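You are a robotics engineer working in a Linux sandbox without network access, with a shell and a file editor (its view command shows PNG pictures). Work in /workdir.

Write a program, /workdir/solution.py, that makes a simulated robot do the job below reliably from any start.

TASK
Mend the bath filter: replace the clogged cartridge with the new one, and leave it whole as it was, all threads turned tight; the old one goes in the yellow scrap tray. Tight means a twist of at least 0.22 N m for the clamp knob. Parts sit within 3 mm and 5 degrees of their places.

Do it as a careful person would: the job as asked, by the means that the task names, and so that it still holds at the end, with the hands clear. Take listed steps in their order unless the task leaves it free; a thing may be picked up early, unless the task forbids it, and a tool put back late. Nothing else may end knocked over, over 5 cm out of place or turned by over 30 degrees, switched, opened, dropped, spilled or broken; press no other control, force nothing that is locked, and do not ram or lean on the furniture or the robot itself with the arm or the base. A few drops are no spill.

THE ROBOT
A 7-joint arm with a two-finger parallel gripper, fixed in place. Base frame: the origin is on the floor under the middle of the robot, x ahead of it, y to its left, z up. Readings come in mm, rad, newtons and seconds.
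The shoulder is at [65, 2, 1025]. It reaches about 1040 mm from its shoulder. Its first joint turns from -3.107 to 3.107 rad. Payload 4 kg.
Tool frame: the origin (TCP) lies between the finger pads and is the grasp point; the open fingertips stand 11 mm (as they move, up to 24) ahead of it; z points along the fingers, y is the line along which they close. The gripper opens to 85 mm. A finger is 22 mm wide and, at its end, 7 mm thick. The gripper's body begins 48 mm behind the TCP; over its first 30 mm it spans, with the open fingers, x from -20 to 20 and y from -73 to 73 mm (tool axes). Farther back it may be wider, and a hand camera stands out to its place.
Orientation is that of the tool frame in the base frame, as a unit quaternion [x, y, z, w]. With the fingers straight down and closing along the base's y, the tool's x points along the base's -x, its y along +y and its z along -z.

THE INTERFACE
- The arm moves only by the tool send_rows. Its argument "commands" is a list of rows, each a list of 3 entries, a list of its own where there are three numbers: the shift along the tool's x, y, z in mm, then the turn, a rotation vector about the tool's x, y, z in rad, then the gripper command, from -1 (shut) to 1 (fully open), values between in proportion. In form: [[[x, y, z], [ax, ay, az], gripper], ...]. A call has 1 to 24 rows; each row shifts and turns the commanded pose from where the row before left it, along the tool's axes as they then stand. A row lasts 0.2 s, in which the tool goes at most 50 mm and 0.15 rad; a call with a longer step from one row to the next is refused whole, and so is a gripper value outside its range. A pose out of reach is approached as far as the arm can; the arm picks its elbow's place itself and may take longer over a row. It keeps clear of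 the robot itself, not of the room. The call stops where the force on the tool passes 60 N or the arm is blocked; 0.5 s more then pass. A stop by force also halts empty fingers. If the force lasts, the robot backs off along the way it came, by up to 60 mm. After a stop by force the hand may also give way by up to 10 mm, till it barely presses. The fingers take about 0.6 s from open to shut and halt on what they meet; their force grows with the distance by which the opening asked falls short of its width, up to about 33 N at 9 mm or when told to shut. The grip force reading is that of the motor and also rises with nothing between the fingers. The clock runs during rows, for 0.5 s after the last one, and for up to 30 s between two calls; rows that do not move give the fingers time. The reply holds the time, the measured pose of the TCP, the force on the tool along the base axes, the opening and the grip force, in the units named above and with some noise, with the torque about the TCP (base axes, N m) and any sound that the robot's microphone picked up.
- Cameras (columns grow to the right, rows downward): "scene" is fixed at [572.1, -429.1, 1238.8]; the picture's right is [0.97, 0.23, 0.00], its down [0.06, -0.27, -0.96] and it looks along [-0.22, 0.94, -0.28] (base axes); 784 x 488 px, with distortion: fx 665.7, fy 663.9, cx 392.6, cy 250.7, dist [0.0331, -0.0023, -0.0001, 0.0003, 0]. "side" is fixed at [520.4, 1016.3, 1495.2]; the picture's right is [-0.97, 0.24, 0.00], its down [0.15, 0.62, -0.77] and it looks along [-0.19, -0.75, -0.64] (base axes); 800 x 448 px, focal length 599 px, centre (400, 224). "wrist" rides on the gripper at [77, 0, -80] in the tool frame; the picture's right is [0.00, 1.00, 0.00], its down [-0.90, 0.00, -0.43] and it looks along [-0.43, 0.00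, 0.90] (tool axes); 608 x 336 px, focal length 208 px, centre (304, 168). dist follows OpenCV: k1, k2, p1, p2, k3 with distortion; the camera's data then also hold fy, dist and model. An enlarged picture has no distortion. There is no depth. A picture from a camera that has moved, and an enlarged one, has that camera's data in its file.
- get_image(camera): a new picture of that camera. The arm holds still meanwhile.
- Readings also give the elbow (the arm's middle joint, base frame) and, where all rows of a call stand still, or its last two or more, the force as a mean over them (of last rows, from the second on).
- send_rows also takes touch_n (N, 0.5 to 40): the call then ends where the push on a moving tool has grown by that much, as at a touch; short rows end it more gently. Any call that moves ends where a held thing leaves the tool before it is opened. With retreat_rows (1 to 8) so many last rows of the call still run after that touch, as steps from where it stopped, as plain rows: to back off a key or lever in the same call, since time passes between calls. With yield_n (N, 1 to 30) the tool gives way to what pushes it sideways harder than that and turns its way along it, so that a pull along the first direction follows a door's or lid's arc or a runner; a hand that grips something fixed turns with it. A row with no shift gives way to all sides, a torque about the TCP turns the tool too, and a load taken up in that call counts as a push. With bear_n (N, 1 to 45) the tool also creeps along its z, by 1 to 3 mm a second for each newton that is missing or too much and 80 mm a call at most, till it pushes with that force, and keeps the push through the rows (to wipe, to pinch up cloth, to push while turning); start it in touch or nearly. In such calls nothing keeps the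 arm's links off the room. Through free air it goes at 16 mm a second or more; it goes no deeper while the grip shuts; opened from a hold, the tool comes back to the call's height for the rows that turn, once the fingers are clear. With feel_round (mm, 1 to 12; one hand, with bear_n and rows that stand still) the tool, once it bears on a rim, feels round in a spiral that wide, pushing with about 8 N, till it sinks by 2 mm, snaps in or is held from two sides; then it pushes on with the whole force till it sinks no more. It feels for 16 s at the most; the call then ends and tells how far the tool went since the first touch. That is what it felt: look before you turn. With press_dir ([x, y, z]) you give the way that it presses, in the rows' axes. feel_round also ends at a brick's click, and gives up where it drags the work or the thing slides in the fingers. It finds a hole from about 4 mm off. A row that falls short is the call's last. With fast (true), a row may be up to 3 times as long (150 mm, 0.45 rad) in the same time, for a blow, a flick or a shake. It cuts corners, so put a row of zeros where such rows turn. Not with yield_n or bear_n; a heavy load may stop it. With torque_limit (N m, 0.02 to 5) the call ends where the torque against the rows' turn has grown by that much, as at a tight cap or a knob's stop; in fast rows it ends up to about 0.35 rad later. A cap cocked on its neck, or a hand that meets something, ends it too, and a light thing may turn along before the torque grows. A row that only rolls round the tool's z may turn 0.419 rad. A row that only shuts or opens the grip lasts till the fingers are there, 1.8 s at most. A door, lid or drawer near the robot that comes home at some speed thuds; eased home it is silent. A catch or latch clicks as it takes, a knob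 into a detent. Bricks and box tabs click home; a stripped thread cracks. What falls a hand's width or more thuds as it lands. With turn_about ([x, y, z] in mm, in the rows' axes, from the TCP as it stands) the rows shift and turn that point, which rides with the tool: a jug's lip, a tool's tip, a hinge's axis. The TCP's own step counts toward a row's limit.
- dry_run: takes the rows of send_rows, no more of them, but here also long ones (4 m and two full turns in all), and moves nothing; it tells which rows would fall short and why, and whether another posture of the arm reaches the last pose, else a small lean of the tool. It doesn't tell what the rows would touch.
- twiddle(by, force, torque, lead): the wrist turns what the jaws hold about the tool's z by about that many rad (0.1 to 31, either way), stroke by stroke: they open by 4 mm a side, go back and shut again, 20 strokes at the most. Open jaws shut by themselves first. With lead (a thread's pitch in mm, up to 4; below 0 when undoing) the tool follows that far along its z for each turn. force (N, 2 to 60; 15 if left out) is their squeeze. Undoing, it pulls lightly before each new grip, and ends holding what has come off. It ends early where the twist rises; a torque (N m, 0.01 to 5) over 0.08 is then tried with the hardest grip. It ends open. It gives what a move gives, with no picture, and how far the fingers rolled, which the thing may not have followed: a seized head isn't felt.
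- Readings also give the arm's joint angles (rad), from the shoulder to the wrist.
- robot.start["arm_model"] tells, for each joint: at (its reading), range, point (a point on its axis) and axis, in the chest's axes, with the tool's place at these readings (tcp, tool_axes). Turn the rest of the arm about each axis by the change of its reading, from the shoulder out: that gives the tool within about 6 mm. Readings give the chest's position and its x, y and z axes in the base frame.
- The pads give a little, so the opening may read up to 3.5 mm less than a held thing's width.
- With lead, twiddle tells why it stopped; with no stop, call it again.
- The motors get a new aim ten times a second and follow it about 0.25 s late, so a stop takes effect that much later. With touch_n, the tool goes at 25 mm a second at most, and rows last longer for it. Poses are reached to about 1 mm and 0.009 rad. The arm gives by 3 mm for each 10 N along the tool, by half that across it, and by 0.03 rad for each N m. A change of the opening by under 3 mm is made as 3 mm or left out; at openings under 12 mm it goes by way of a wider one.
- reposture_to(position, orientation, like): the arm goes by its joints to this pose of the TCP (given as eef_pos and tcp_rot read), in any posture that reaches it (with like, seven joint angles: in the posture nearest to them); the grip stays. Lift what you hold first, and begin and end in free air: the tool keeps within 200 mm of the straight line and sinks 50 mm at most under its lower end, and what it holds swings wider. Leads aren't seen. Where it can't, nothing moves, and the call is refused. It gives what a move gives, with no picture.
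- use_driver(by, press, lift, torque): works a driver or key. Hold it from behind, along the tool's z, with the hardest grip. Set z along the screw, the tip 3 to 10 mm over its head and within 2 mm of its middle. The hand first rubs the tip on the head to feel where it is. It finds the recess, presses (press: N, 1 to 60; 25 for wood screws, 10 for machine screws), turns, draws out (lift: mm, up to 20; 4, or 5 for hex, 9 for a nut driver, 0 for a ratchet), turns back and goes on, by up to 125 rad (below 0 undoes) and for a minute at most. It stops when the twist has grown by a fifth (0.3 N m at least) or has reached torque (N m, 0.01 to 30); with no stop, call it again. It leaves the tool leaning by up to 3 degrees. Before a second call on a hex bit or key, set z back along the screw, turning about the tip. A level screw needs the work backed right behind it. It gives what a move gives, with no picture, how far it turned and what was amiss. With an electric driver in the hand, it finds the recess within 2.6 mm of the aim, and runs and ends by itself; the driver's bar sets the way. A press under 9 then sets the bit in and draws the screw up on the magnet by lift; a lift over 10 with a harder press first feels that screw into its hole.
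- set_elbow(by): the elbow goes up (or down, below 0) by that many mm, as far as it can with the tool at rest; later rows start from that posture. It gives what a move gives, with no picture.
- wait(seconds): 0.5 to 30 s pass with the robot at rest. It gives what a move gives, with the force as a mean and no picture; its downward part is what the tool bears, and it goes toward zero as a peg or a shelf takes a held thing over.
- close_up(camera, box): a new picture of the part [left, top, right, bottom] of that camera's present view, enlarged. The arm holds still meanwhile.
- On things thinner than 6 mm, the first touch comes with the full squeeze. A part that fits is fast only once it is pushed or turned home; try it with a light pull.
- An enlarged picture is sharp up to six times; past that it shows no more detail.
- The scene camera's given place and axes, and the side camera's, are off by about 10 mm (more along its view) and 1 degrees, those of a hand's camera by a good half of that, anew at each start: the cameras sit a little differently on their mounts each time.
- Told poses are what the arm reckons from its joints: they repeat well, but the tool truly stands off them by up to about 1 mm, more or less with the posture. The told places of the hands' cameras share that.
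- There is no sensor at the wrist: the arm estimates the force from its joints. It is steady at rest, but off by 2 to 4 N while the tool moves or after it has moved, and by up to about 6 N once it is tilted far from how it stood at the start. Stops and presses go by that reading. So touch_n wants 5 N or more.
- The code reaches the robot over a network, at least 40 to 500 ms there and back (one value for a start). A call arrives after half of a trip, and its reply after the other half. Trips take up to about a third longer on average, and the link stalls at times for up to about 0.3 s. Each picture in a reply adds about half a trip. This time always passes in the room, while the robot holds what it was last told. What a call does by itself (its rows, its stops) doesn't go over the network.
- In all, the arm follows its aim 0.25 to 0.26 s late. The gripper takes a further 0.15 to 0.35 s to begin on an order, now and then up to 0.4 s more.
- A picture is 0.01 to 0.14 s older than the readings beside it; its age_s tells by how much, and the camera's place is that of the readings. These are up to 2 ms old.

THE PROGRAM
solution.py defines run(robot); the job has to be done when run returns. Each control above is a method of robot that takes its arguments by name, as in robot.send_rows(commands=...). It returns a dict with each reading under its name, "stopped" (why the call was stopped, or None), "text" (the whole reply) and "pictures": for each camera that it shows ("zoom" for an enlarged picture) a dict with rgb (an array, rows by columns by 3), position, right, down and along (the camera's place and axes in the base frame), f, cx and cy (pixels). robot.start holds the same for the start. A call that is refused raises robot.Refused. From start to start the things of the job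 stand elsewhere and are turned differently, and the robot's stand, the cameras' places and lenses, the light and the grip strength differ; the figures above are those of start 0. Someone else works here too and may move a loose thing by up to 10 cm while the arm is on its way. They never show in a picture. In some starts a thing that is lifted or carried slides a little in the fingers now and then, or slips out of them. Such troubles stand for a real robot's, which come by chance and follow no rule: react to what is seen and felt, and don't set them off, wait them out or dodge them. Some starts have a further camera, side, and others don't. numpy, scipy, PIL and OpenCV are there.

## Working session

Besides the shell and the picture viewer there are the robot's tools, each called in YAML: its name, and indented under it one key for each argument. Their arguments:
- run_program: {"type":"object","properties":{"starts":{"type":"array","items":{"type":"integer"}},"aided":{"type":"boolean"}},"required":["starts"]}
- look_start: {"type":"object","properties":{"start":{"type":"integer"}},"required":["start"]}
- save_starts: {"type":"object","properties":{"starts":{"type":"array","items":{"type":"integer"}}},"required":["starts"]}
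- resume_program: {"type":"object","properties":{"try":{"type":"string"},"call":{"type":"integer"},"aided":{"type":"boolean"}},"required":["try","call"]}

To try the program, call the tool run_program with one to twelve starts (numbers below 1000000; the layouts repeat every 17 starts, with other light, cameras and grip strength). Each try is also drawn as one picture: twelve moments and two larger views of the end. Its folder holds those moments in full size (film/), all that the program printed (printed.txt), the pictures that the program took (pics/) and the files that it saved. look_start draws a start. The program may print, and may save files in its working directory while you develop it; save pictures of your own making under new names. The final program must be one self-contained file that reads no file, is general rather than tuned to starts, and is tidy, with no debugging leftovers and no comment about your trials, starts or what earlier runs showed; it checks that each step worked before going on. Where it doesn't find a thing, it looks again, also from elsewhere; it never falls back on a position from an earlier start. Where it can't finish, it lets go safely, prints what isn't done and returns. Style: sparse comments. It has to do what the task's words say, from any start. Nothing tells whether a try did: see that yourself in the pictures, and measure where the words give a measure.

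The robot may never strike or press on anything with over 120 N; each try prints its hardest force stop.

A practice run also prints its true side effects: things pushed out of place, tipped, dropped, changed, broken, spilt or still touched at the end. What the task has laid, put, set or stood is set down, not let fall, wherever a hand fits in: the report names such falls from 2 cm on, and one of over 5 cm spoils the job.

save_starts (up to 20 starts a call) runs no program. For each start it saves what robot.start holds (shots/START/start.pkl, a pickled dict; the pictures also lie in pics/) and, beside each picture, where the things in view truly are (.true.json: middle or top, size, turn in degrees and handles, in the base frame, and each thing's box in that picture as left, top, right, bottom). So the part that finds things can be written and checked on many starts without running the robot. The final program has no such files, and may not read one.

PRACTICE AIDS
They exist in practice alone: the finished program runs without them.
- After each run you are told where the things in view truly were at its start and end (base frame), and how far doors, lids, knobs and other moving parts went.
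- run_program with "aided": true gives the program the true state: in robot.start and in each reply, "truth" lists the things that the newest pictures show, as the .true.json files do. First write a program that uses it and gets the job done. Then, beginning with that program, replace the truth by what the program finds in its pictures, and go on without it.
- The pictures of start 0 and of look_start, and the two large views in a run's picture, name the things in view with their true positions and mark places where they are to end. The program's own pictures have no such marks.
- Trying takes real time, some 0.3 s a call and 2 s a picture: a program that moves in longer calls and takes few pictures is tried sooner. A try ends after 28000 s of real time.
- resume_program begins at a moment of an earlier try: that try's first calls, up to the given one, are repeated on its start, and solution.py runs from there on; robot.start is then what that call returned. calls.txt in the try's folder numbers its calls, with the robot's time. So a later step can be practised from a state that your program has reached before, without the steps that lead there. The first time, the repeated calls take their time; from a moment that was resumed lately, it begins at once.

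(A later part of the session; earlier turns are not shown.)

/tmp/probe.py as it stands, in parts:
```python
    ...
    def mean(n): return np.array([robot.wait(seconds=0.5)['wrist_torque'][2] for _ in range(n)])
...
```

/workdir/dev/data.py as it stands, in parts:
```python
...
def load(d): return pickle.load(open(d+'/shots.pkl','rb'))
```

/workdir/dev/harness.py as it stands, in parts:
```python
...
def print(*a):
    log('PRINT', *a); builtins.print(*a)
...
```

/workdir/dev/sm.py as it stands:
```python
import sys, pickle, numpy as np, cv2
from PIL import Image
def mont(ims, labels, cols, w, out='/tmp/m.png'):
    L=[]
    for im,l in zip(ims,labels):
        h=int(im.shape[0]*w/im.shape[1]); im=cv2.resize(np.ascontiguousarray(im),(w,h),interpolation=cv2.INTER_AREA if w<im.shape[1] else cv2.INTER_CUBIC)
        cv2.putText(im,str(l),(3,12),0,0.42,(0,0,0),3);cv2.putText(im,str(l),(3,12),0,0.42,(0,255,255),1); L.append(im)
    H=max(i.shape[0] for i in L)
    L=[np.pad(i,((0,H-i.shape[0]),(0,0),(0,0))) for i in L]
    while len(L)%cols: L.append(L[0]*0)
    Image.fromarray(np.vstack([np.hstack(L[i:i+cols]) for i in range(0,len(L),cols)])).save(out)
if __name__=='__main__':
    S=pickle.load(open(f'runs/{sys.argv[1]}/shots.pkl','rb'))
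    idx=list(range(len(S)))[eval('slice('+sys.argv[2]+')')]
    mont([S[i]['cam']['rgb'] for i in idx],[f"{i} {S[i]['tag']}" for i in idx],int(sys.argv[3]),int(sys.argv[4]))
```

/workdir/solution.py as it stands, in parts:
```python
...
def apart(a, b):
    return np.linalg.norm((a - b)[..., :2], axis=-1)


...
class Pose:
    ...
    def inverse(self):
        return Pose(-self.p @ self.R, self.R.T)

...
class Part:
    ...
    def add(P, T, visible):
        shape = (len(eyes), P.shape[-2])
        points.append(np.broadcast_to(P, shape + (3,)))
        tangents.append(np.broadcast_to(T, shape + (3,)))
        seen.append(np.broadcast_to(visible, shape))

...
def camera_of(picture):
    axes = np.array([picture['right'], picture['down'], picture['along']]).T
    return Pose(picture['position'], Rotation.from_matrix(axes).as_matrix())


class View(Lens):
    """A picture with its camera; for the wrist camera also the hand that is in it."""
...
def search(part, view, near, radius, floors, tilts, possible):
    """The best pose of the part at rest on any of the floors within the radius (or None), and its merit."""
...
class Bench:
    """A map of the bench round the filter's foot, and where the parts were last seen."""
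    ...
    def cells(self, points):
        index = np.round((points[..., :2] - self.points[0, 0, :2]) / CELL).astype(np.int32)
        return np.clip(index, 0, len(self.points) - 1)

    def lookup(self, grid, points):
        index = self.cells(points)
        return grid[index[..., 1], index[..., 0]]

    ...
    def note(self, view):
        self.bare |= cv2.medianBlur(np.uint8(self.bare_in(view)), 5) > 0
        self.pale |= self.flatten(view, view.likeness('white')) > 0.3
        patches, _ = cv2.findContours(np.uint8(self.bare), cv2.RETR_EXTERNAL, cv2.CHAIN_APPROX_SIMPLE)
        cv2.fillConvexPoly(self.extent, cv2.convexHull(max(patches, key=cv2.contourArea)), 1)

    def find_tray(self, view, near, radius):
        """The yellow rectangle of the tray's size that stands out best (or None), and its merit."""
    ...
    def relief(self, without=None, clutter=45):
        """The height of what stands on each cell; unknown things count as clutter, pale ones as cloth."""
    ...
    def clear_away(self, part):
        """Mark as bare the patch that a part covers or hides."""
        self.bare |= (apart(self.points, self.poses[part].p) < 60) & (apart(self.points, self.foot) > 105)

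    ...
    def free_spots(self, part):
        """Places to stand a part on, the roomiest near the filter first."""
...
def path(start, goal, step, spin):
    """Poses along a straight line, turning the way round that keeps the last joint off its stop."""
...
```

View /workdir/runs/034_start504/film.png

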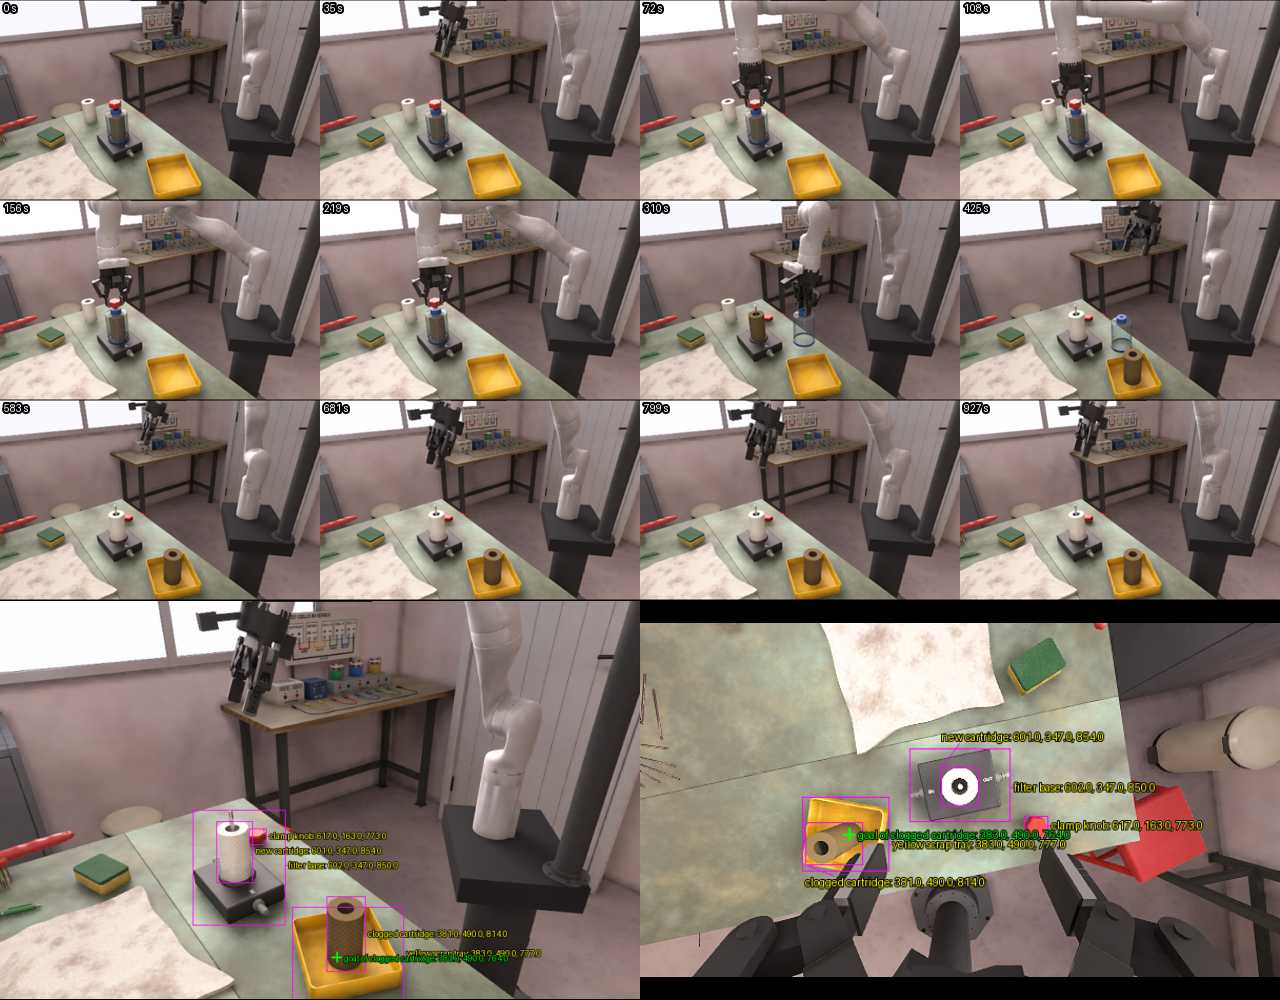

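```bash
cd /workdir; cp solution.py /tmp/solution_034.py; cp -r src /tmp/src_034; cat runs/034_start504/printed.txt; sed -n 1,5p runs/034_start504/calls.txt | cut -c1-250; grep -n -i "left\|stopp" runs/034_start504/calls.txt | cut -c1-250 | head -40; ls runs/034_start504/pics | wc -l; cat dev/mm.py
```

```text
Mishap: stopped in row 5: the held thing left the tool; the commanded pose is now the measured one.
Mishap: the filter bowl slipped out.
Mishap: stopped in row 4: the held thing left the tool; the commanded pose is now the measured one.
Mishap: the filter bowl is nowhere to be seen.
Mishap: the filter bowl is nowhere to be seen.
Mishap: the filter bowl is nowhere to be seen.
Mishap: the filter bowl is nowhere to be seen.
Mishap: the filter bowl is nowhere to be seen.
Mishap: the filter bowl is nowhere to be seen.
Mishap: the filter bowl is nowhere to be seen.
Mishap: the filter bowl is nowhere to be seen.
Not done: fitting the bowl, screwing the knob on tight, checking the scrap tray
1 0.1 s get_image
2 0.4 s close_up
3 0.7 s get_image
4 1.0 s close_up
5 9.1 s reposture_to
348
import sys, glob, numpy as np
sys.path.insert(0,'/workdir/dev')
from sm import mont
from PIL import Image
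d=sys.argv[1]; lo,hi=int(sys.argv[2]),int(sys.argv[3])
fs=[f for f in sorted(glob.glob(f'/workdir/runs/{d}/pics/*.png')) if lo<=int(f.split('/')[-1].split('_')[0])<=hi]
mont([np.array(Image.open(f).convert('RGB')) for f in fs],[f.split('/')[-1] for f in fs],int(sys.argv[4]),int(sys.argv[5]))
```

```bash
cd /workdir; awk '$2>285 && $2<500' runs/034_start504/calls.txt | cut -c1-60 | paste - - - - | column -t | cut -c1-200; ls runs/034_start504/pics | grep png | sed -n 40,110p | tr '\n' ' '
```

```text
185_zoom.png 193_zoom.png 195_zoom.png 200_zoom.png 204_zoom.png 208_zoom.png 211_zoom.png 218_zoom.png 221_zoom.png 223_zoom.png 226_zoom.png 235_wrist.png 236_zoom.png 241_zoom.png 244_zoom.png 247_zoom.png 251_zoom.png 253_zoom.png 258_zoom.png 260_zoom.png 264_zoom.png 267_zoom.png 272_zoom.png 276_zoom.png 278_zoom.png 280_zoom.png 282_zoom.png 286_wrist.png 287_zoom.png 292_zoom.png 296_zoom.png 299_zoom.png 306_wrist.png 307_zoom.png 313_zoom.png 316_zoom.png 318_zoom.png 322_zoom.png 324_zoom.png 327_zoom.png 331_zoom.png 335_zoom.png 339_zoom.png 342_zoom.png 349_zoom.png 352_zoom.png 354_zoom.png 356_zoom.png 366_wrist.png 367_zoom.png 372_zoom.png 374_zoom.png 376_zoom.png 379_zoom.png 381_zoom.png 389_wrist.png 395_wrist.png 400_wrist.png 405_wrist.png 411_wrist.png 416_wrist.png 420_wrist.png 424_wrist.png 429_wrist.png 435_wrist.png 442_wrist.png 446_wrist.png 450_wrist.png 455_wrist.png 459_wrist.png 464_wrist.png bash: column: command not found
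```

```bash
cd /workdir; awk '$2>255 && $2<500 {printf "%s:%s:%s  ", $1,$2,$4}' runs/034_start504/calls.txt; python dev/mm.py 034_start504 221 260 4 400; cp /tmp/m.png /tmp/m1.png; python dev/mm.py 034_start504 349 400 4 400
```

```text
176:256.2:send_rows  177:256.4:close_up  178:257.9:send_rows  179:259.1:send_rows  180:259.3:close_up  181:260.7:send_rows  182:260.9:dry_run  183:262.4:send_rows  184:264.0:send_rows  185:264.9:send_rows  186:265.1:close_up  187:266.2:send_rows  188:267.2:send_rows  189:267.3:close_up  190:269.3:send_rows  191:269.6:close_up  192:270.6:send_rows  193:272.6:send_rows  194:272.7:close_up  195:274.5:send_rows  196:276.0:send_rows  197:277.4:send_rows  198:278.3:send_rows  199:280.9:reposture_to  200:281.8:send_rows  201:283.2:send_rows  202:283.4:get_image  203:284.0:close_up  204:285.7:send_rows  205:285.9:dry_run  206:287.6:send_rows  207:288.4:send_rows  208:288.6:close_up  209:289.6:send_rows  210:290.5:send_rows  211:290.7:close_up  212:292.7:send_rows  213:292.9:close_up  214:293.8:send_rows  215:294.7:send_rows  216:296.6:send_rows  217:296.8:close_up  218:299.8:send_rows  219:299.9:close_up  220:300.3:dry_run  221:302.8:send_rows  222:309.7:send_rows  223:309.9:close_up  224:311.6:send_rows  225:311.7:close_up  226:313.5:send_rows  227:314.3:send_rows  228:316.0:send_rows  229:316.1:close_up  230:317.5:send_rows  231:318.8:send_rows  232:319.0:close_up  233:320.4:send_rows  234:320.6:dry_run  235:323.0:send_rows  236:324.7:send_rows  237:324.9:close_up  238:325.9:send_rows  239:326.8:send_rows  240:326.9:close_up  241:328.9:send_rows  242:329.1:close_up  243:331.2:send_rows  244:331.3:close_up  245:334.1:send_rows  246:334.3:close_up  247:334.6:dry_run  248:336.7:send_rows  249:342.4:send_rows  250:342.6:get_image  251:343.2:close_up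  252:344.2:send_rows  253:345.1:send_rows  254:347.6:send_rows  255:347.8:close_up  256:348.8:send_rows  257:349.7:send_rows  258:351.2:send_rows  259:351.4:close_up  260:352.8:send_rows  261:354.2:send_rows  262:354.4:close_up  263:355.5:send_rows  264:357.2:send_rows  265:358.0:send_rows  266:358.9:reposture_to  267:359.8:send_rows  268:360.7:send_rows  269:360.8:get_image  270:361.4:close_up  271:362.4:send_rows  272:362.6:dry_run  273:366.1:send_rows  274:369.7:send_rows  275:369.8:close_up  276:370.8:send_rows  277:371.7:send_rows  278:371.8:close_up  279:374.0:send_rows  280:374.1:close_up  281:375.1:send_rows  282:376.0:send_rows  283:377.9:send_rows  284:378.1:close_up  285:379.3:send_rows  286:379.5:close_up  287:379.8:dry_run  288:381.4:send_rows  289:381.6:close_up  290:383.6:send_rows  291:384.4:send_rows  292:384.6:close_up  293:385.6:send_rows  294:386.5:send_rows  295:393.0:send_rows  296:393.1:close_up  297:394.9:send_rows  298:395.8:send_rows  299:397.9:send_rows  300:398.1:close_up  301:399.7:send_rows  302:401.0:send_rows  303:401.1:close_up  304:402.5:send_rows  305:402.7:dry_run  306:403.8:send_rows  307:405.6:send_rows  308:408.3:send_rows  309:408.5:close_up  310:409.5:send_rows  311:410.3:send_rows  312:410.5:close_up  313:412.5:send_rows  314:412.7:close_up  315:414.8:send_rows  316:414.9:close_up  317:416.1:send_rows  318:417.4:send_rows  319:418.3:send_rows  320:420.1:send_rows  321:420.9:send_rows  322:422.7:reposture_to  323:423.5:send_rows  324:424.8:send_rows  325:425.0:get_image  326:425.6:close_up  327:427.1:send_rows  328:427.3:dry_run  329:429.0:send_rows  330:430.8:send_rows  331:430.9:close_up  332:431.9:send_rows  333:432.1:close_up  334:434.1:send_rows  335:434.3:close_up  336:435.2:send_rows  337:437.0:send_rows  338:437.2:close_up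  339:438.4:send_rows  340:438.5:close_up  341:438.9:dry_run  342:440.2:send_rows  343:441.9:send_rows  344:443.1:send_rows  345:444.0:send_rows  346:444.9:reposture_to  347:446.2:send_rows  348:446.4:get_image  349:448.3:send_rows  350:449.1:send_rows  351:450.6:reposture_to  352:451.5:send_rows  353:451.6:get_image  354:455.1:send_rows  355:456.0:send_rows  356:458.5:reposture_to  357:459.3:send_rows  358:459.5:get_image  359:461.6:send_rows  360:462.5:send_rows  361:463.4:reposture_to  362:464.2:send_rows  363:464.4:get_image  364:467.3:send_rows  365:468.9:send_rows  366:471.6:reposture_to  367:472.5:send_rows  368:472.6:get_image  369:475.2:send_rows  370:476.1:send_rows  371:478.6:reposture_to  372:480.2:send_rows  373:480.4:get_image  374:482.5:send_rows  375:483.3:send_rows  376:484.8:reposture_to  377:485.0:get_image  378:487.8:send_rows  379:488.6:send_rows  380:490.4:reposture_to  381:490.5:get_image  382:493.3:send_rows  383:494.1:send_rows  384:495.8:reposture_to  385:496.6:send_rows  386:496.8:get_image  387:499.0:send_rows  388:499.9:send_rows  
```

View /tmp/m1.png

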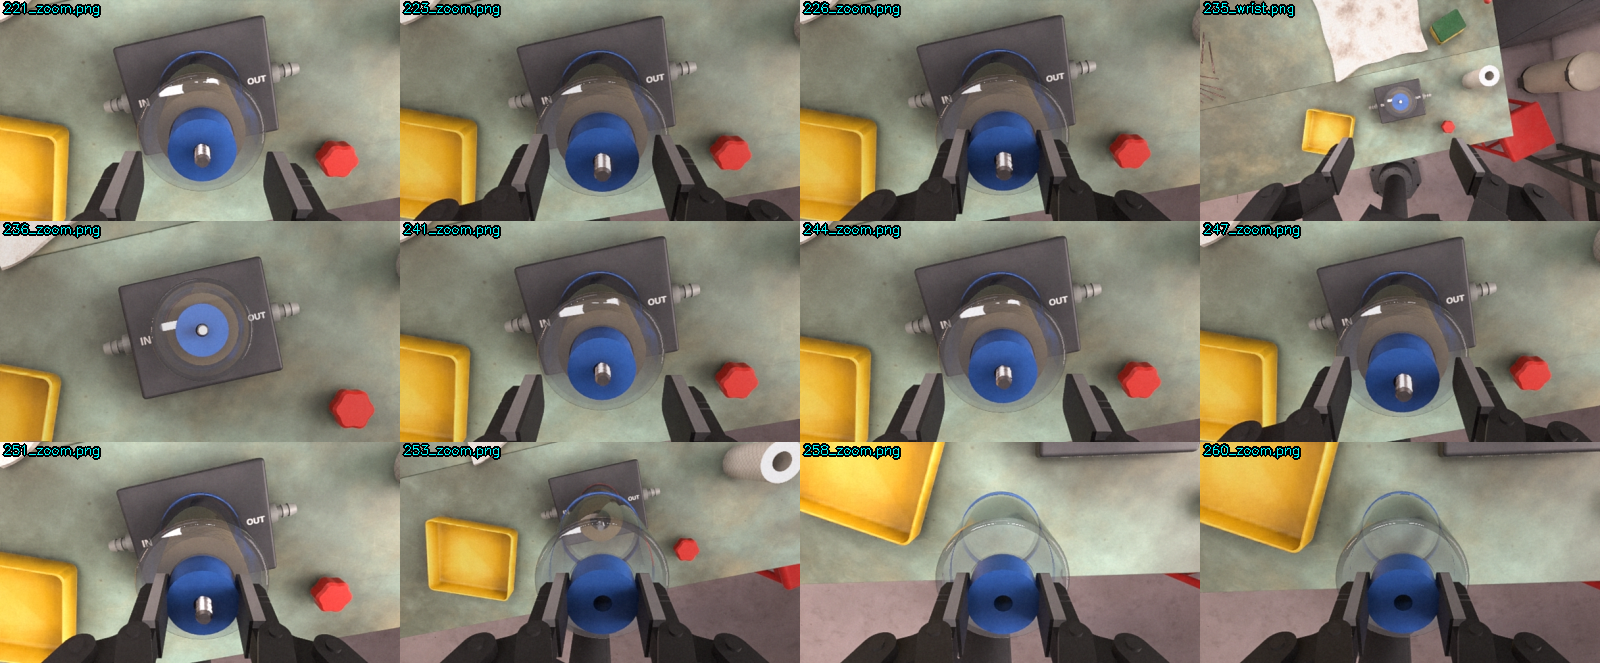

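View /tmp/m.png

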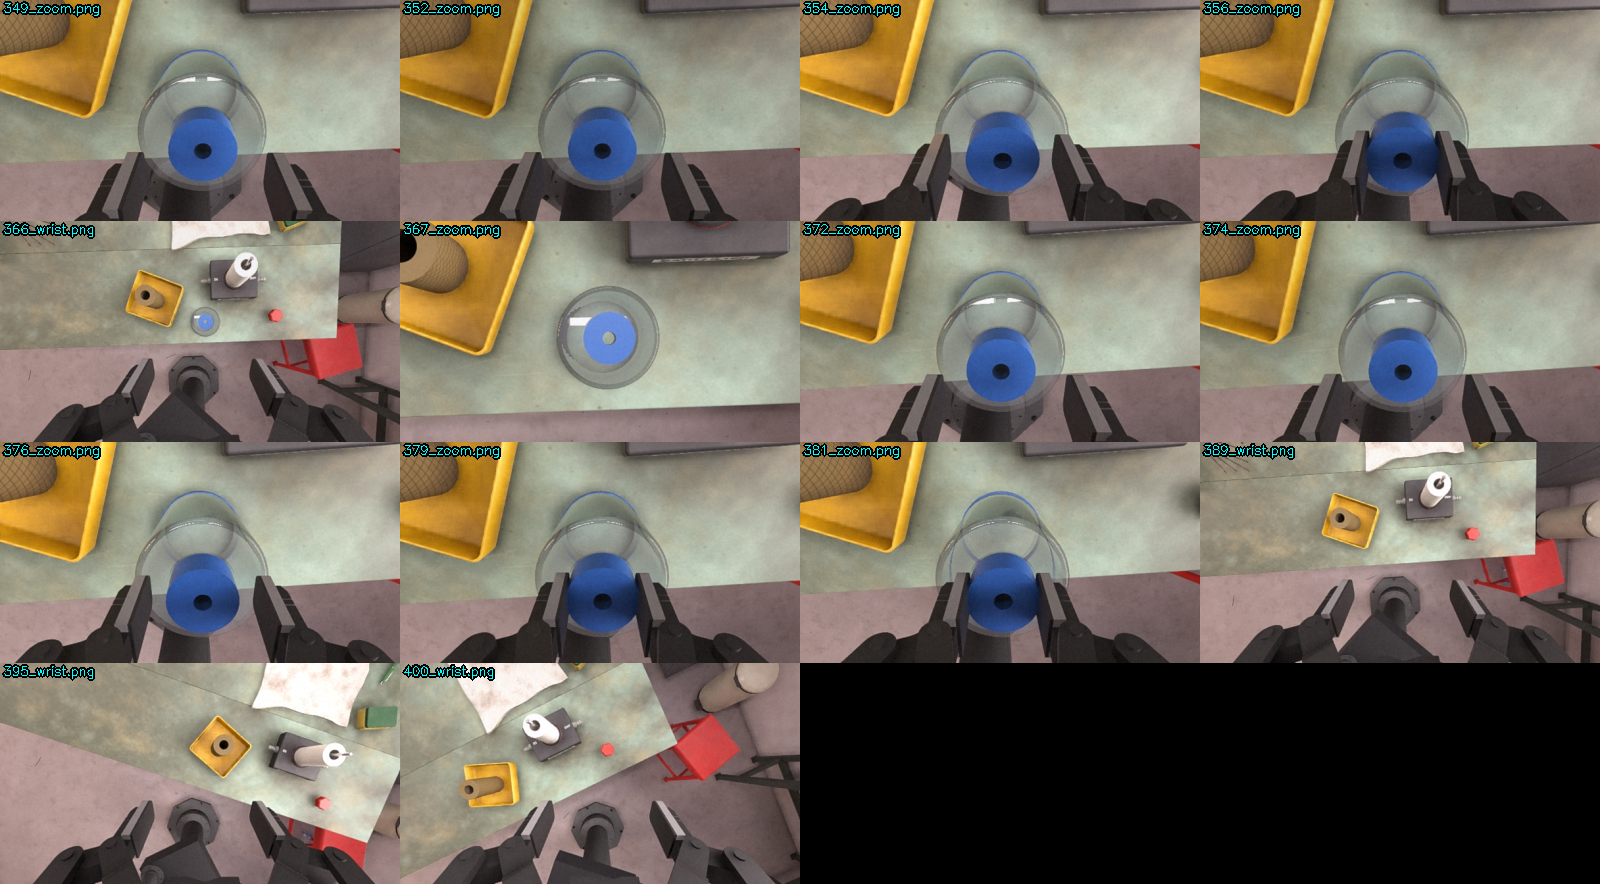

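```bash
cd /workdir; ls dev; cat dev/harness.py; ls runs | cut -d_ -f1 | uniq -c | tr '\n' ' '
```

```text
aid.py
base.py
calall.py
cast.py
cast2.py
cast3.py
data.py
drops.py
e1.py
errs.py
findtest.py
fk.py
grips.py
harness.py
knobfit.py
knobfit2.py
margins.py
mm.py
mont.py
mounts.pkl
ortho.py
parts.py
shapefit.py
shift.py
sm.py
srch.py
srch2.py
sub.py
sumaid.py
tight.sh
wide.py


# ================= dev harness
import pickle, time, traceback, builtins
LOG = open('log.txt', 'w')
TRUTH = {}
T0 = time.time()
def log(*a):
    LOG.write(' '.join(str(x) for x in a) + '\n'); LOG.flush()
def print(*a):
    log('PRINT', *a); builtins.print(*a)
def r1(x, n=1): return np.round(np.array(x, float), n).tolist()
def fmt(x):
    if isinstance(x, Pose): return f'P{r1(x.p)}/{np.degrees(x.tilt):.1f}'
    if isinstance(x, Part): return x.name
    if isinstance(x, np.ndarray): return str(r1(x, 2)) if x.size < 8 else 'arr'
    if isinstance(x, (list, tuple)): return '(' + ' '.join(fmt(y) for y in x[:3]) + ')'
    if isinstance(x, (float, np.floating)): return f'{x:.2f}'
    if isinstance(x, View): return 'view'
    return str(x)[:60]
class Spy:
    def __init__(s, robot):
        s.r = robot; s.start = robot.start; s.Refused = robot.Refused; s.n = 0; s.pics = 0; s.base = None
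        for t in robot.start.get('truth', []): TRUTH[t['name']] = t
    def __getattr__(s, name):
        def call(**kw):
            try: l = getattr(s.r, name)(**kw)
            except s.Refused as e:
                log('   REFUSED', name, e); raise
            s.n += 1
            for t in l.get('truth') or []: TRUTH[t['name']] = t
            b = TRUTH.get('filter base')
            if b and (b['centre'], b['yaw']) != getattr(s, 'base', None) : s.base = (b['centre'], b['yaw']); log('BASE', s.base)
            opts = {k: v for k, v in kw.items() if k not in ('commands', 'orientation', 'like')}
            if name in ('get_image', 'close_up'):
                s.pics += 1; log(f'   #{s.n} pic{s.pics}', opts)
            elif name == 'dry_run': log(f'   #{s.n} dry', l['text'][:150])
            elif name != 'wait':
                extra = [k[:60] + ':' + str(v)[:110] for k, v in l.items() if k not in ('stopped', 'text', 'time', 'eef_pos', 'tcp_rot', 'force', 'wrist_torque', 'opening', 'gripper_force', 'joint angles', 'elbow', 'chest position', 'chest axes', 'truth', 'pictures', 'mean force') and not k.startswith(('joints allow', 'stopped'))]
                log(f'   #{s.n}', name[:4], len(kw.get('commands', [])), opts or '', 't', l['time'], l['eef_pos'], 'F', l['force'], l['wrist_torque'][2], 'o', l['opening'], l['gripper_force'], 'j', r1(l['joint angles']), (l['stopped'] or '')[:70], *extra)
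            return l
        return call
def err(part, pose):
    t = TRUTH.get(part.name)
    if not t or not isinstance(pose, Pose): return ''
    return f"ERR {r1(pose.at([0, 0, -part.height / 2]) - t['centre'])} tilt {t['tilt']} yaw {t['yaw']}"
def trace(cls, name):
    f = getattr(cls, name)
    def g(self, *a, **k):
        if name not in QUIET: log(name, *[fmt(x) for x in a])
        try: out = f(self, *a, **k)
        except Mishap as e:
            log(' !!', name, e); raise
        part = a[0] if a and isinstance(a[0], Part) else getattr(self, 'held', None)
        if out is not None or name in QUIET: log(' ->', name, fmt(part), fmt(out), err(part, out) if part else '', *MERIT[-1:] * (name in QUIET))
        if name == 'calibrate': log('FOOT', r1(self.bench.foot), 'mount', r1(self.arm.mount, 3), 'gains', r1(self.arm.gains, 3), err(KNOB, self.bench.seat(KNOB)))
        if name == 'survey':
            log('TRAY', fmt(self.bench.tray), TRUTH.get('yellow scrap tray'))
            cv2.imwrite('relief.png', np.uint8(np.clip((self.bench.relief() - self.bench.z) * 2, 0, 255))[::-1])
        return out
    setattr(cls, name, g)
QUIET = ('inspect', 'check_hold', 'spot')
MERIT = []
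_verified = verified
def verified(*a, **k):
    out = _verified(*a, **k); c = colour_match(a[0], a[2], out[0].p[None], out[0].R[None])[0]; MERIT.append(f'm{out[1]:.2f}c{c:.2f}'); MERIT[:] = [' '.join(' '.join(MERIT).split()[-3:])]; return out
for n in ('sight_knob calibrate survey inspect spot locate approach lift check_hold take carry touch_down release park scrap bring_to_stud lower_over_stud secure fit '
          'seize_knob knob_is_free undo_knob start_thread refit_knob turn_tight recover is_scrapped locate_tray stand_back').split():
    if hasattr(Job, n): trace(Job, n)
_run = run
def run(robot):
    spy = Spy(robot)
    try: _run(spy)
    except Exception:
        log(traceback.format_exc()); builtins.print(traceback.format_exc()[-600:])
    log('END', TRUTH, 'calls', spy.n, 'pics', spy.pics, 'cpu', time.process_time(), 'real', time.time() - T0)
      1 002       1 003       1 004       1 005       1 006       1 007       1 008       1 009      12 010       2 011      12 012       1 013       1 014       1 015       1 016       1 017       1 018       4 019       1 020       1 021       1 022       1 023       1 024      12 025      12 026       4 027      12 028      12 029      12 030      12 031      12 032      12 033      12 034 
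```

```bash
cd /workdir; grep -c . /dev/null; for d in runs/0*; do if [ -f $d/printed.txt ]; then n=$(grep -c "left the tool\|slipped out\|slid in" $d/printed.txt); drop=$(grep -c "DROP" $d/printed.txt); if [ $n -gt 0 ]; then echo "$d n=$n drop=$drop $(grep -h 'left the tool\|slipped out\|slid in' $d/printed.txt | cut -c9-40 | tr '\n' '|') $(tail -1 $d/printed.txt | cut -c1-30)"; fi; fi; done
```

```text
0
runs/016_start0 n=1 drop=0 .8 F [-1.1, 8.6, -3.9] 0.0 j7 -2| step 949.0 F [0.0, 9.3, -4.4] 
runs/025_start2002 n=1 drop=0 stopped in row 5: the held thing| Mishap: stopped in row 5: the 
runs/025_start3003 n=2 drop=0 stopped in row 6: the held thing|stopped in row 12: the held thin| Not done: starting the knob, t
runs/025_start8 n=1 drop=0 the filter bowl slipped out.| Mishap: the filter bowl slippe
runs/026_start15 n=1 drop=1 stopped in row 8: the held thing| Mishap: the filter bowl has mo
runs/028_start107 n=2 drop=0 stopped in row 5: the held thing|stopped in row 2: the held thing| The filter is mended.
runs/028_start108 n=2 drop=0 stopped in row 5: the held thing|stopped in row 5: the held thing| The filter is mended.
runs/030_start212 n=2 drop=0 stopped in row 7: the held thing|stopped in row 5: the held thing| The filter is mended.
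runs/031_start203 n=1 drop=0 stopped in row 5: the held thing| The filter is mended.
runs/033_start416 n=1 drop=0 stopped in row 11: the held thin| The filter is mended.
runs/033_start422 n=1 drop=0 stopped in row 5: the held thing| The filter is mended.
runs/034_start501 n=2 drop=0 the new cartridge slipped out.|stopped in row 2: the held thing| The filter is mended.
runs/034_start504 n=3 drop=0 stopped in row 5: the held thing|the filter bowl slipped out.|stopped in row 4: the held thing| Not done: fitting the bowl, sc
runs/034_start510 n=1 drop=0 stopped in row 2: the held thing| The filter is mended.
```

```bash
cd /workdir; for d in 025_start2002 025_start3003 025_start8 028_start107 028_start108 031_start203 033_start416 033_start422; do echo "=== $d"; grep -n -B7 -A0 "PRINT Mishap.*\(left the tool\|slipped out\)" runs/$d/log.txt | grep -v "pic[0-9]\|!!" | cut -c1-175;  awk '/PRINT Mishap.*(left the tool|slipped out)/{f=1} f&&/-> spot/{print "   FOUND", $0; f=0}' runs/$d/log.txt | cut -c1-160; done
```

```text
=== 025_start2002
359-thread_on
360-carry ([637.27, 310.98, 1051.24]) 0 0.00
361-   #233 dry every row is in reach
362-   #234 send 5  t 294.0 [732.4, 188.0, 1047.4] F [-1.2, 0.1, -0.3] 0.04 o 0.0 25.5 j [0.2, 0.9, -0.3, 0.4, 0.2, 1.6, -0.1] stopped in row 5: the held thing left the tool; 
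366:PRINT Mishap: stopped in row 5: the held thing left the tool; the commanded pose is now the measured one.
   FOUND  -> spot new cartridge P[742.7, 182.1, 860.0]/2.2 ERR [-0.9, 0.9, 0.0] tilt 0 yaw 178.0 m0.00 m0.94 m0.94
=== 025_start3003
276-   #181 send 1  t 328.5 [600.1, 346.4, 936.4] F [-0.4, 0.7, 1.9] 0.0 o 37.3 32.5 j [0.4, 0.8, -0.4, 1.0, 0.4, 1.2, -0.2] 
277-lift filter bowl
279- -> check_hold filter bowl P[600.9, 347.5, 929.7]/0.3 ERR [-0.1, 0.8, 1.7] tilt 0 yaw -45.0 m0.68 m0.69 m0.00
280-   #183 send 11  t 331.3 [600.3, 346.4, 1015.3] F [0.2, 0.3, 2.0] 0.11 o 0.0 26.5 j [0.4, 0.8, -0.4, 0.8, 0.3, 1.4, -0.2] stopped in row 6: the held thing left the tool; t
283:PRINT Mishap: stopped in row 6: the held thing left the tool; the commanded pose is now the measured one.
--
501-carry ([600.24, 347.06, 979.96]) 0 2
502-   #321 dry every row is in reach
503-   #322 send 5  t 526.9 [621.3, 164.3, 995.7] F [0.3, 1.4, 2.4] -0.02 o 40.3 31.1 j [0.2, 0.7, -0.2, 1.0, 0.2, 1.4, -0.1] 
504-   #323 send 17  t 530.2 [608.2, 287.8, 995.7] F [-1.4, 0.8, 1.9] 0.28 o 0.0 18.0 j [0.3, 0.9, -0.5, 0.8, 0.4, 1.6, 1.2] stopped in row 12: the held thing left the tool; t
508:PRINT Mishap: stopped in row 12: the held thing left the tool; the commanded pose is now the measured one.
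   FOUND  -> spot filter bowl P[600.9, 348.3, 931.1]/0.2 ERR [-0.0, 0.1, 3.1] tilt 0 yaw -37.0 m0.72 m0.00 m0.81
   FOUND  -> spot clamp knob P[644.0, -4.0, 787.0]/89.2 ERR [172.0, -2164.1, 765.8] tilt 90 yaw -113.0 m0.00 m0.50 m0.00
=== 025_start8
428-lift filter bowl
430- -> check_hold filter bowl P[603.0, 185.3, 892.1]/0.2 ERR [-0.1, 0.0, 0.1] tilt 0 yaw -73.0 m0.84 m0.84 m0.00
431-   #278 send 2  t 418.4 [600.7, 183.8, 923.7] F [-0.7, -1.0, 2.0] -0.2 o 38.4 0.2 j [0.1, 0.7, -0.5, 1.4, 0.4, 1.1, -0.3] 
435:PRINT Mishap: the filter bowl slipped out.
   FOUND  -> spot filter bowl P[600.9, 187.2, 891.4]/2.7 ERR [1.2, -1.9, -0.5] tilt 0 yaw -74.0 m0.72 m0.73 m0.75
=== 028_start107
341-lift clogged cartridge
343- -> check_hold clogged cartridge P[460.1, 348.6, 905.2]/0.3 ERR [0.3, 1.8, 1.2] tilt 0 yaw -45.0 m0.56 m0.56 m0.38
344-   #223 send 10  t 281.2 [460.4, 347.9, 960.4] F [1.4, -1.8, 0.4] -0.07 o 7.6 23.7 j [0.3, 0.8, -0.9, 1.3, 0.6, 1.4, -0.4] stopped in row 5: the held thing left the tool; 
348:PRINT Mishap: stopped in row 5: the held thing left the tool; the commanded pose is now the measured one.
--
446-lift new cartridge
448- -> check_hold new cartridge P[614.3, 276.8, 861.4]/0.3 ERR [0.5, 0.9, 1.4] tilt 0 yaw 28.0 m0.81 m0.82 m0.48
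449-   #286 send 2  t 350.8 [614.9, 276.0, 882.6] F [0.8, -0.4, 0.2] -0.12 o 45.2 0.1 j [0.5, 0.9, 0.1, 1.0, -0.1, 1.2, 0.1] stopped in row 2: the held thing left the tool; th
453:PRINT Mishap: stopped in row 2: the held thing left the tool; the commanded pose is now the measured one.
   FOUND  -> spot clogged cartridge P[460.2, 357.2, 806.4]/174.5 ERR [0.8, 5.4, 2.2] tilt 0 yaw -42.0 m0.46 m0.00 m0.00
   FOUND  -> spot new cartridge P[614.9, 277.2, 861.5]/1.7 ERR [1.2, 2.6, 1.5] tilt 0 yaw 31.0 m0.00 m1.00 m1.00
=== 028_start108
286-   #192 send 1  t 293.8 [423.1, 311.9, 935.0] F [1.6, 0.3, 0.8] -0.13 o 38.1 31.6 j [0.1, 0.8, -1.1, 1.5, 0.7, 1.3, -0.6] 
287-lift filter bowl
289- -> check_hold filter bowl P[422.9, 312.1, 928.6]/0.3 ERR [0.3, -0.0, 0.6] tilt 0 yaw -45.0 m0.58 m0.58 m0.00
290-   #194 send 11  t 295.8 [423.5, 310.7, 991.7] F [0.9, 1.1, -0.4] -0.09 o 27.4 0.8 j [0.1, 0.7, -1.1, 1.4, 0.6, 1.4, -0.5] stopped in row 5: the held thing left the tool; 
293:PRINT Mishap: stopped in row 5: the held thing left the tool; the commanded pose is now the measured one.
--
441-bring_to_stud
442-carry ([423.57, 311.36, 955.77]) 0
443-   #285 dry every row is in reach
444-   #286 send 5  t 417.3 [502.3, 142.2, 1050.5] F [-0.2, 0.3, -0.6] 0.09 o 30.3 3.2 j [0.3, 0.4, 0.0, 1.4, 0.0, 1.4, 0.0] stopped in row 5: the held thing left the tool; th
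448:PRINT Mishap: stopped in row 5: the held thing left the tool; the commanded pose is now the measured one.
   FOUND  -> spot filter bowl P[423.8, 310.9, 929.4]/1.5 ERR [0.2, 1.6, 1.4] tilt 0 yaw -45.0 m0.73 m0.00 m0.00
   FOUND  -> spot new cartridge P[617.9, 269.5, 794.0]/88.9 ERR [-1.3, -1.0, 6.1] tilt 90 yaw -173.0 m0.00 m0.00 m0.00
=== 031_start203
526-carry ([424.62, 311.04, 955.88]) 0
527-   #330 dry every row is in reach
528-   #331 send 5  t 405.4 [186.4, 596.3, 984.3] F [-0.4, -3.0, -0.2] -0.14 o 0.0 21.7 j [1.3, 0.8, -0.3, 0.9, 0.2, 1.5, -0.1] stopped in row 5: the held thing left the tool;
533:PRINT Mishap: stopped in row 5: the held thing left the tool; the commanded pose is now the measured one.
   FOUND  -> spot clamp knob P[72.7, 618.3, 759.1]/178.1 ERR [0.2, 0.3, -0.9] tilt 180 yaw 60.0 m0.48c0.72 m0.00c0.00 m0.64c0.64
=== 033_start416
283-   #188 send 1  t 293.6 [494.0, 451.0, 936.1] F [-0.4, 0.2, -1.2] 0.19 o 38.1 33.6 j [0.5, 0.8, -0.6, 1.1, 0.5, 1.2, -0.3] 
284-lift filter bowl
286- -> check_hold filter bowl P[495.4, 451.8, 927.5]/0.2 ERR [0.1, -0.2, -0.5] tilt 0 yaw -45.0 m0.67c0.92 m0.66c0.92 m0.00c0.92
287-   #190 send 11  t 297.3 [493.7, 450.1, 1092.7] F [1.1, -1.0, 0.8] 0.08 o 22.4 2.6 j [0.6, 0.8, -0.6, 0.6, 0.5, 1.7, -0.2] stopped in row 11: the held thing left the tool;
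290:PRINT Mishap: stopped in row 11: the held thing left the tool; the commanded pose is now the measured one.
   FOUND  -> spot filter bowl P[489.5, 457.8, 964.9]/0.0 ERR [-4.5, 4.8, 3.9] tilt 7 yaw -51.0 m0.00c0.94 m0.00c0.96 m0.00c1.00
=== 033_start422
439-bring_to_stud
440-carry ([565.13, 382.14, 953.92]) 0
441-   #278 dry every row is in reach
442-   #279 send 5  t 396.5 [719.3, 248.1, 1016.9] F [1.6, -0.3, 0.2] 0.07 o 0.0 26.4 j [0.4, 0.9, 0.1, 0.5, -0.1, 1.6, 0.0] stopped in row 5: the held thing left the tool; th
446:PRINT Mishap: stopped in row 5: the held thing left the tool; the commanded pose is now the measured one.
   FOUND  -> spot new cartridge P[846.2, 271.0, 787.8]/90.4 ERR [-2.4, -2.6, 0.2] tilt 90 yaw -83.0 m0.00c1.00 m0.00c0.99 m0.00c0.90
```

```bash
cd /workdir; ls runs/033_start411/pics | head -40 | tr '\n' ' '; cat runs/033_start411/pics/$(ls runs/033_start411/pics | grep wrist.json | sed -n 9p); grep -n "FOOT\|TRAY\|spot new" runs/033_start411/log.txt | cut -c1-250; grep -n "pic[0-9]" runs/033_start411/log.txt | head -24 | cut -c1-100; cat dev/sm.py
```

```text
000_scene.json 000_scene.png 000_side.json 000_side.png 000_wrist.json 000_wrist.png 001_scene.json 001_scene.png 002_zoom.json 002_zoom.png 003_zoom.json 003_zoom.png 006_wrist.json 006_wrist.png 007_zoom.json 007_zoom.png 008_wrist.json 008_wrist.png 010_wrist.json 010_wrist.png 011_zoom.json 011_zoom.png 013_wrist.json 013_wrist.png 014_zoom.json 014_zoom.png 017_wrist.json 017_wrist.png 018_zoom.json 018_zoom.png 022_wrist.json 022_wrist.png 023_zoom.json 023_zoom.png 026_wrist.json 026_wrist.png 027_zoom.json 027_zoom.png 033_wrist.json 033_wrist.png {"position": [604.2, 278.1, 1231.1], "right": [0.458, -0.889, -0.0013], "down": [-0.886, -0.4566, 0.0805], "along": [-0.0722, -0.0357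, -0.9968], "f": 208.3, "cx": 304.0, "cy": 168.0, "age_s": 0.03}40:FOOT [601.4, 276.6, 758.4] mount [-3.88, -2.315, -1.395, 0.002, -0.002, 0.012] gains [1.009, 1.0, 1.044] ERR [0.4, 0.6, -1.6] tilt 0 yaw -45.0
63: -> spot new cartridge P[756.7, 125.2, 858.6]/0.0 ERR [-1.3, -0.8, -1.4] tilt 0 yaw 17.0 m0.00c1.00 m0.00c1.00 m0.92c0.97
64:TRAY P[365.4, 392.6, 758.4]/0.0 {'name': 'yellow scrap tray', 'centre': [370.0, 396.0, 777.0], 'size': [150.0, 140.0, 35.0], 'yaw': -81.0, 'tilt': 0, 'foot_top_z': [760.0, 795.0]}
3:   #1 pic1 {'camera': 'scene'}
4:   #2 pic2 {'camera': 'scene', 'box': [355, 114, 591, 261]}
5:   #3 pic3 {'camera': 'scene', 'box': [412, 236, 543, 318]}
10:   #5 pic4 {'camera': 'wrist'}
11:   #6 pic5 {'camera': 'wrist', 'box': [254, 128, 356, 184]}
13:   #7 pic6 {'camera': 'wrist'}
16:   #9 pic7 {'camera': 'wrist'}
17:   #10 pic8 {'camera': 'wrist', 'box': [235, 159, 371, 234]}
21:   #12 pic9 {'camera': 'wrist'}
22:   #13 pic10 {'camera': 'wrist', 'box': [214, 133, 390, 230]}
26:   #15 pic11 {'camera': 'wrist'}
27:   #16 pic12 {'camera': 'wrist', 'box': [213, 140, 419, 254]}
32:   #19 pic13 {'camera': 'wrist'}
33:   #20 pic14 {'camera': 'wrist', 'box': [213, 145, 409, 253]}
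37:   #22 pic15 {'camera': 'wrist'}
38:   #23 pic16 {'camera': 'wrist', 'box': [208, 145, 407, 255]}
46:   #28 pic17 {'camera': 'wrist'}
51:   #33 pic18 {'camera': 'wrist'}
56:   #38 pic19 {'camera': 'wrist'}
61:   #42 pic20 {'camera': 'wrist'}
62:   #43 pic21 {'camera': 'wrist', 'box': [335, 77, 480, 157]}
71:   #48 pic22 {'camera': 'wrist', 'box': [226, 143, 393, 235]}
75:   #51 pic23 {'camera': 'wrist', 'box': [225, 145, 393, 238]}
78:   #53 pic24 {'camera': 'wrist', 'box': [208, 163, 414, 277]}
import sys, pickle, numpy as np, cv2
from PIL import Image
def mont(ims, labels, cols, w, out='/tmp/m.png'):
    L=[]
    for im,l in zip(ims,labels):
        h=int(im.shape[0]*w/im.shape[1]); im=cv2.resize(np.ascontiguousarray(im),(w,h),interpolation=cv2.INTER_AREA if w<im.shape[1] else cv2.INTER_CUBIC)
        cv2.putText(im,str(l),(3,12),0,0.42,(0,0,0),3);cv2.putText(im,str(l),(3,12),0,0.42,(0,255,255),1); L.append(im)
    H=max(i.shape[0] for i in L)
    L=[np.pad(i,((0,H-i.shape[0]),(0,0),(0,0))) for i in L]
    while len(L)%cols: L.append(L[0]*0)
    Image.fromarray(np.vstack([np.hstack(L[i:i+cols]) for i in range(0,len(L),cols)])).save(out)
if __name__=='__main__':
    S=pickle.load(open(f'runs/{sys.argv[1]}/shots.pkl','rb'))
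    idx=list(range(len(S)))[eval('slice('+sys.argv[2]+')')]
    mont([S[i]['cam']['rgb'] for i in idx],[f"{i} {S[i]['tag']}" for i in idx],int(sys.argv[3]),int(sys.argv[4]))
```

```bash
cd /workdir; cat > dev/parks.py <<'EOF'
import sys, glob, json, re, numpy as np, cv2, importlib.util, pickle, os
from PIL import Image
sys.path.insert(0,'/workdir/dev'); from sm import mont
sp=importlib.util.spec_from_file_location('sol', sys.argv[1] if len(sys.argv)>1 else '/workdir/solution.py'); S=importlib.util.module_from_spec(sp); sys.modules['sol']=S; sp.loader.exec_module(S)
ims=[];labs=[];seen=set(); E=[]
for d in sorted(glob.glob('/workdir/runs/033_*'))+sorted(glob.glob('/workdir/runs/031_*'))+sorted(glob.glob('/workdir/runs/032_*')):
    lay=int(d.split('start')[1])%17
    if lay in seen: continue
    L=open(d+'/log.txt').read()
    m=re.search(r'FOOT (\[.*?\]) mount (\[.*?\]) gains (\[.*?\])',L)
    if not m: continue
    seen.add(lay)
    foot,mount,gains=(np.array(eval(x)) for x in m.groups())
    n0=len(re.findall(r'pic\d+',L[:m.start()]))
    fs=[f for f in sorted(glob.glob(d+'/pics/*.png')) if not f.split('/')[-1].startswith('000')][n0:n0+3]
    b=S.Bench(foot); trays=[]
    eye=S.Pose([77,0,-80],np.array([[0,1,0],[-.9,0,-.43],[-.43,0,.9]]).T)
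    for f in fs:
        p=json.load(open(f[:-3]+'json')); p['rgb']=np.array(Image.open(f).convert('RGB'))
        v=S.View(p,mount,gains,S.camera_of(p)@eye.inverse(),85); b.note(v); trays.append(b.find_tray(v,foot,550))
    b.tray=max(trays,key=lambda t:t[1])[0]
    b.poses[S.NEW]=S.Pose(eval(re.search(r'-> spot new cartridge P(\[.*?\])',L).group(1))); b.clear_away(S.NEW)
    edge=cv2.distanceTransform(b.extent,cv2.DIST_L2,5)*S.CELL
    out=[]
    for part in (S.KNOB,S.BOWL):
        spot=next(b.free_spots(part)); b.poses[part]=S.Pose(spot+part.height*S.UP); out.append((int(b.lookup(edge,spot)),int(S.apart(spot,S.SHOULDER)),int(S.apart(spot,foot))))
    E.append(out); print(lay,out)
    r=b.relief()-b.z
    im=np.stack([np.clip(r*3,0,255),np.clip(r*3,0,255),np.clip(r*3,0,255)*0.6+100*b.extent],-1).astype(np.uint8)
    c=lambda p:tuple(int(x) for x in b.cells(np.array(p)))
    cv2.circle(im,c(S.SHOULDER),155,(0,160,0),1);cv2.circle(im,c(S.SHOULDER),170,(0,160,0),1)
    cv2.circle(im,c(b.poses[S.KNOB].p),6,(255,0,0),-1);cv2.circle(im,c(b.poses[S.BOWL].p),10,(0,200,255),-1)
    ims.append(im[::-1][10:280,20:300]); labs.append(f'{lay} {out[0][0]} {out[1][0]}')
print(np.mean(E,0), np.min(E,0), np.max(E,0))
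mont(ims,labs,6,280)
EOF
python dev/parks.py
```

```text
3 [(89, 546, 172), (78, 446, 166)]
4 [(89, 549, 172), (83, 502, 172)]
5 [(89, 442, 189), (81, 404, 176)]
6 [(123, 619, 263), (126, 522, 393)]
7 [(78, 490, 172), (67, 483, 247)]
8 [(106, 540, 188), (87, 562, 291)]
9 [(89, 452, 189), (305, 589, 296)]
10 [(75, 490, 166), (75, 498, 154)]
11 [(92, 574, 184), (81, 492, 172)]
12 [(89, 488, 184), (87, 580, 306)]
13 [(81, 501, 176), (89, 589, 164)]
14 [(92, 554, 189), (83, 496, 176)]
16 [(240, 605, 369), (134, 530, 391)]
15 [(83, 464, 168), (87, 398, 164)]
0 [(87, 570, 306), (72, 498, 163)]
1 [(201, 606, 188), (83, 400, 168)]
2 [(75, 542, 158), (70, 488, 169)]
[[104.58823529 531.29411765 201.94117647]
 [ 99.29411765 498.64705882 221.64705882]] [[ 75 442 158]
 [ 67 398 154]] [[240 619 369]
 [305 589 393]]
```

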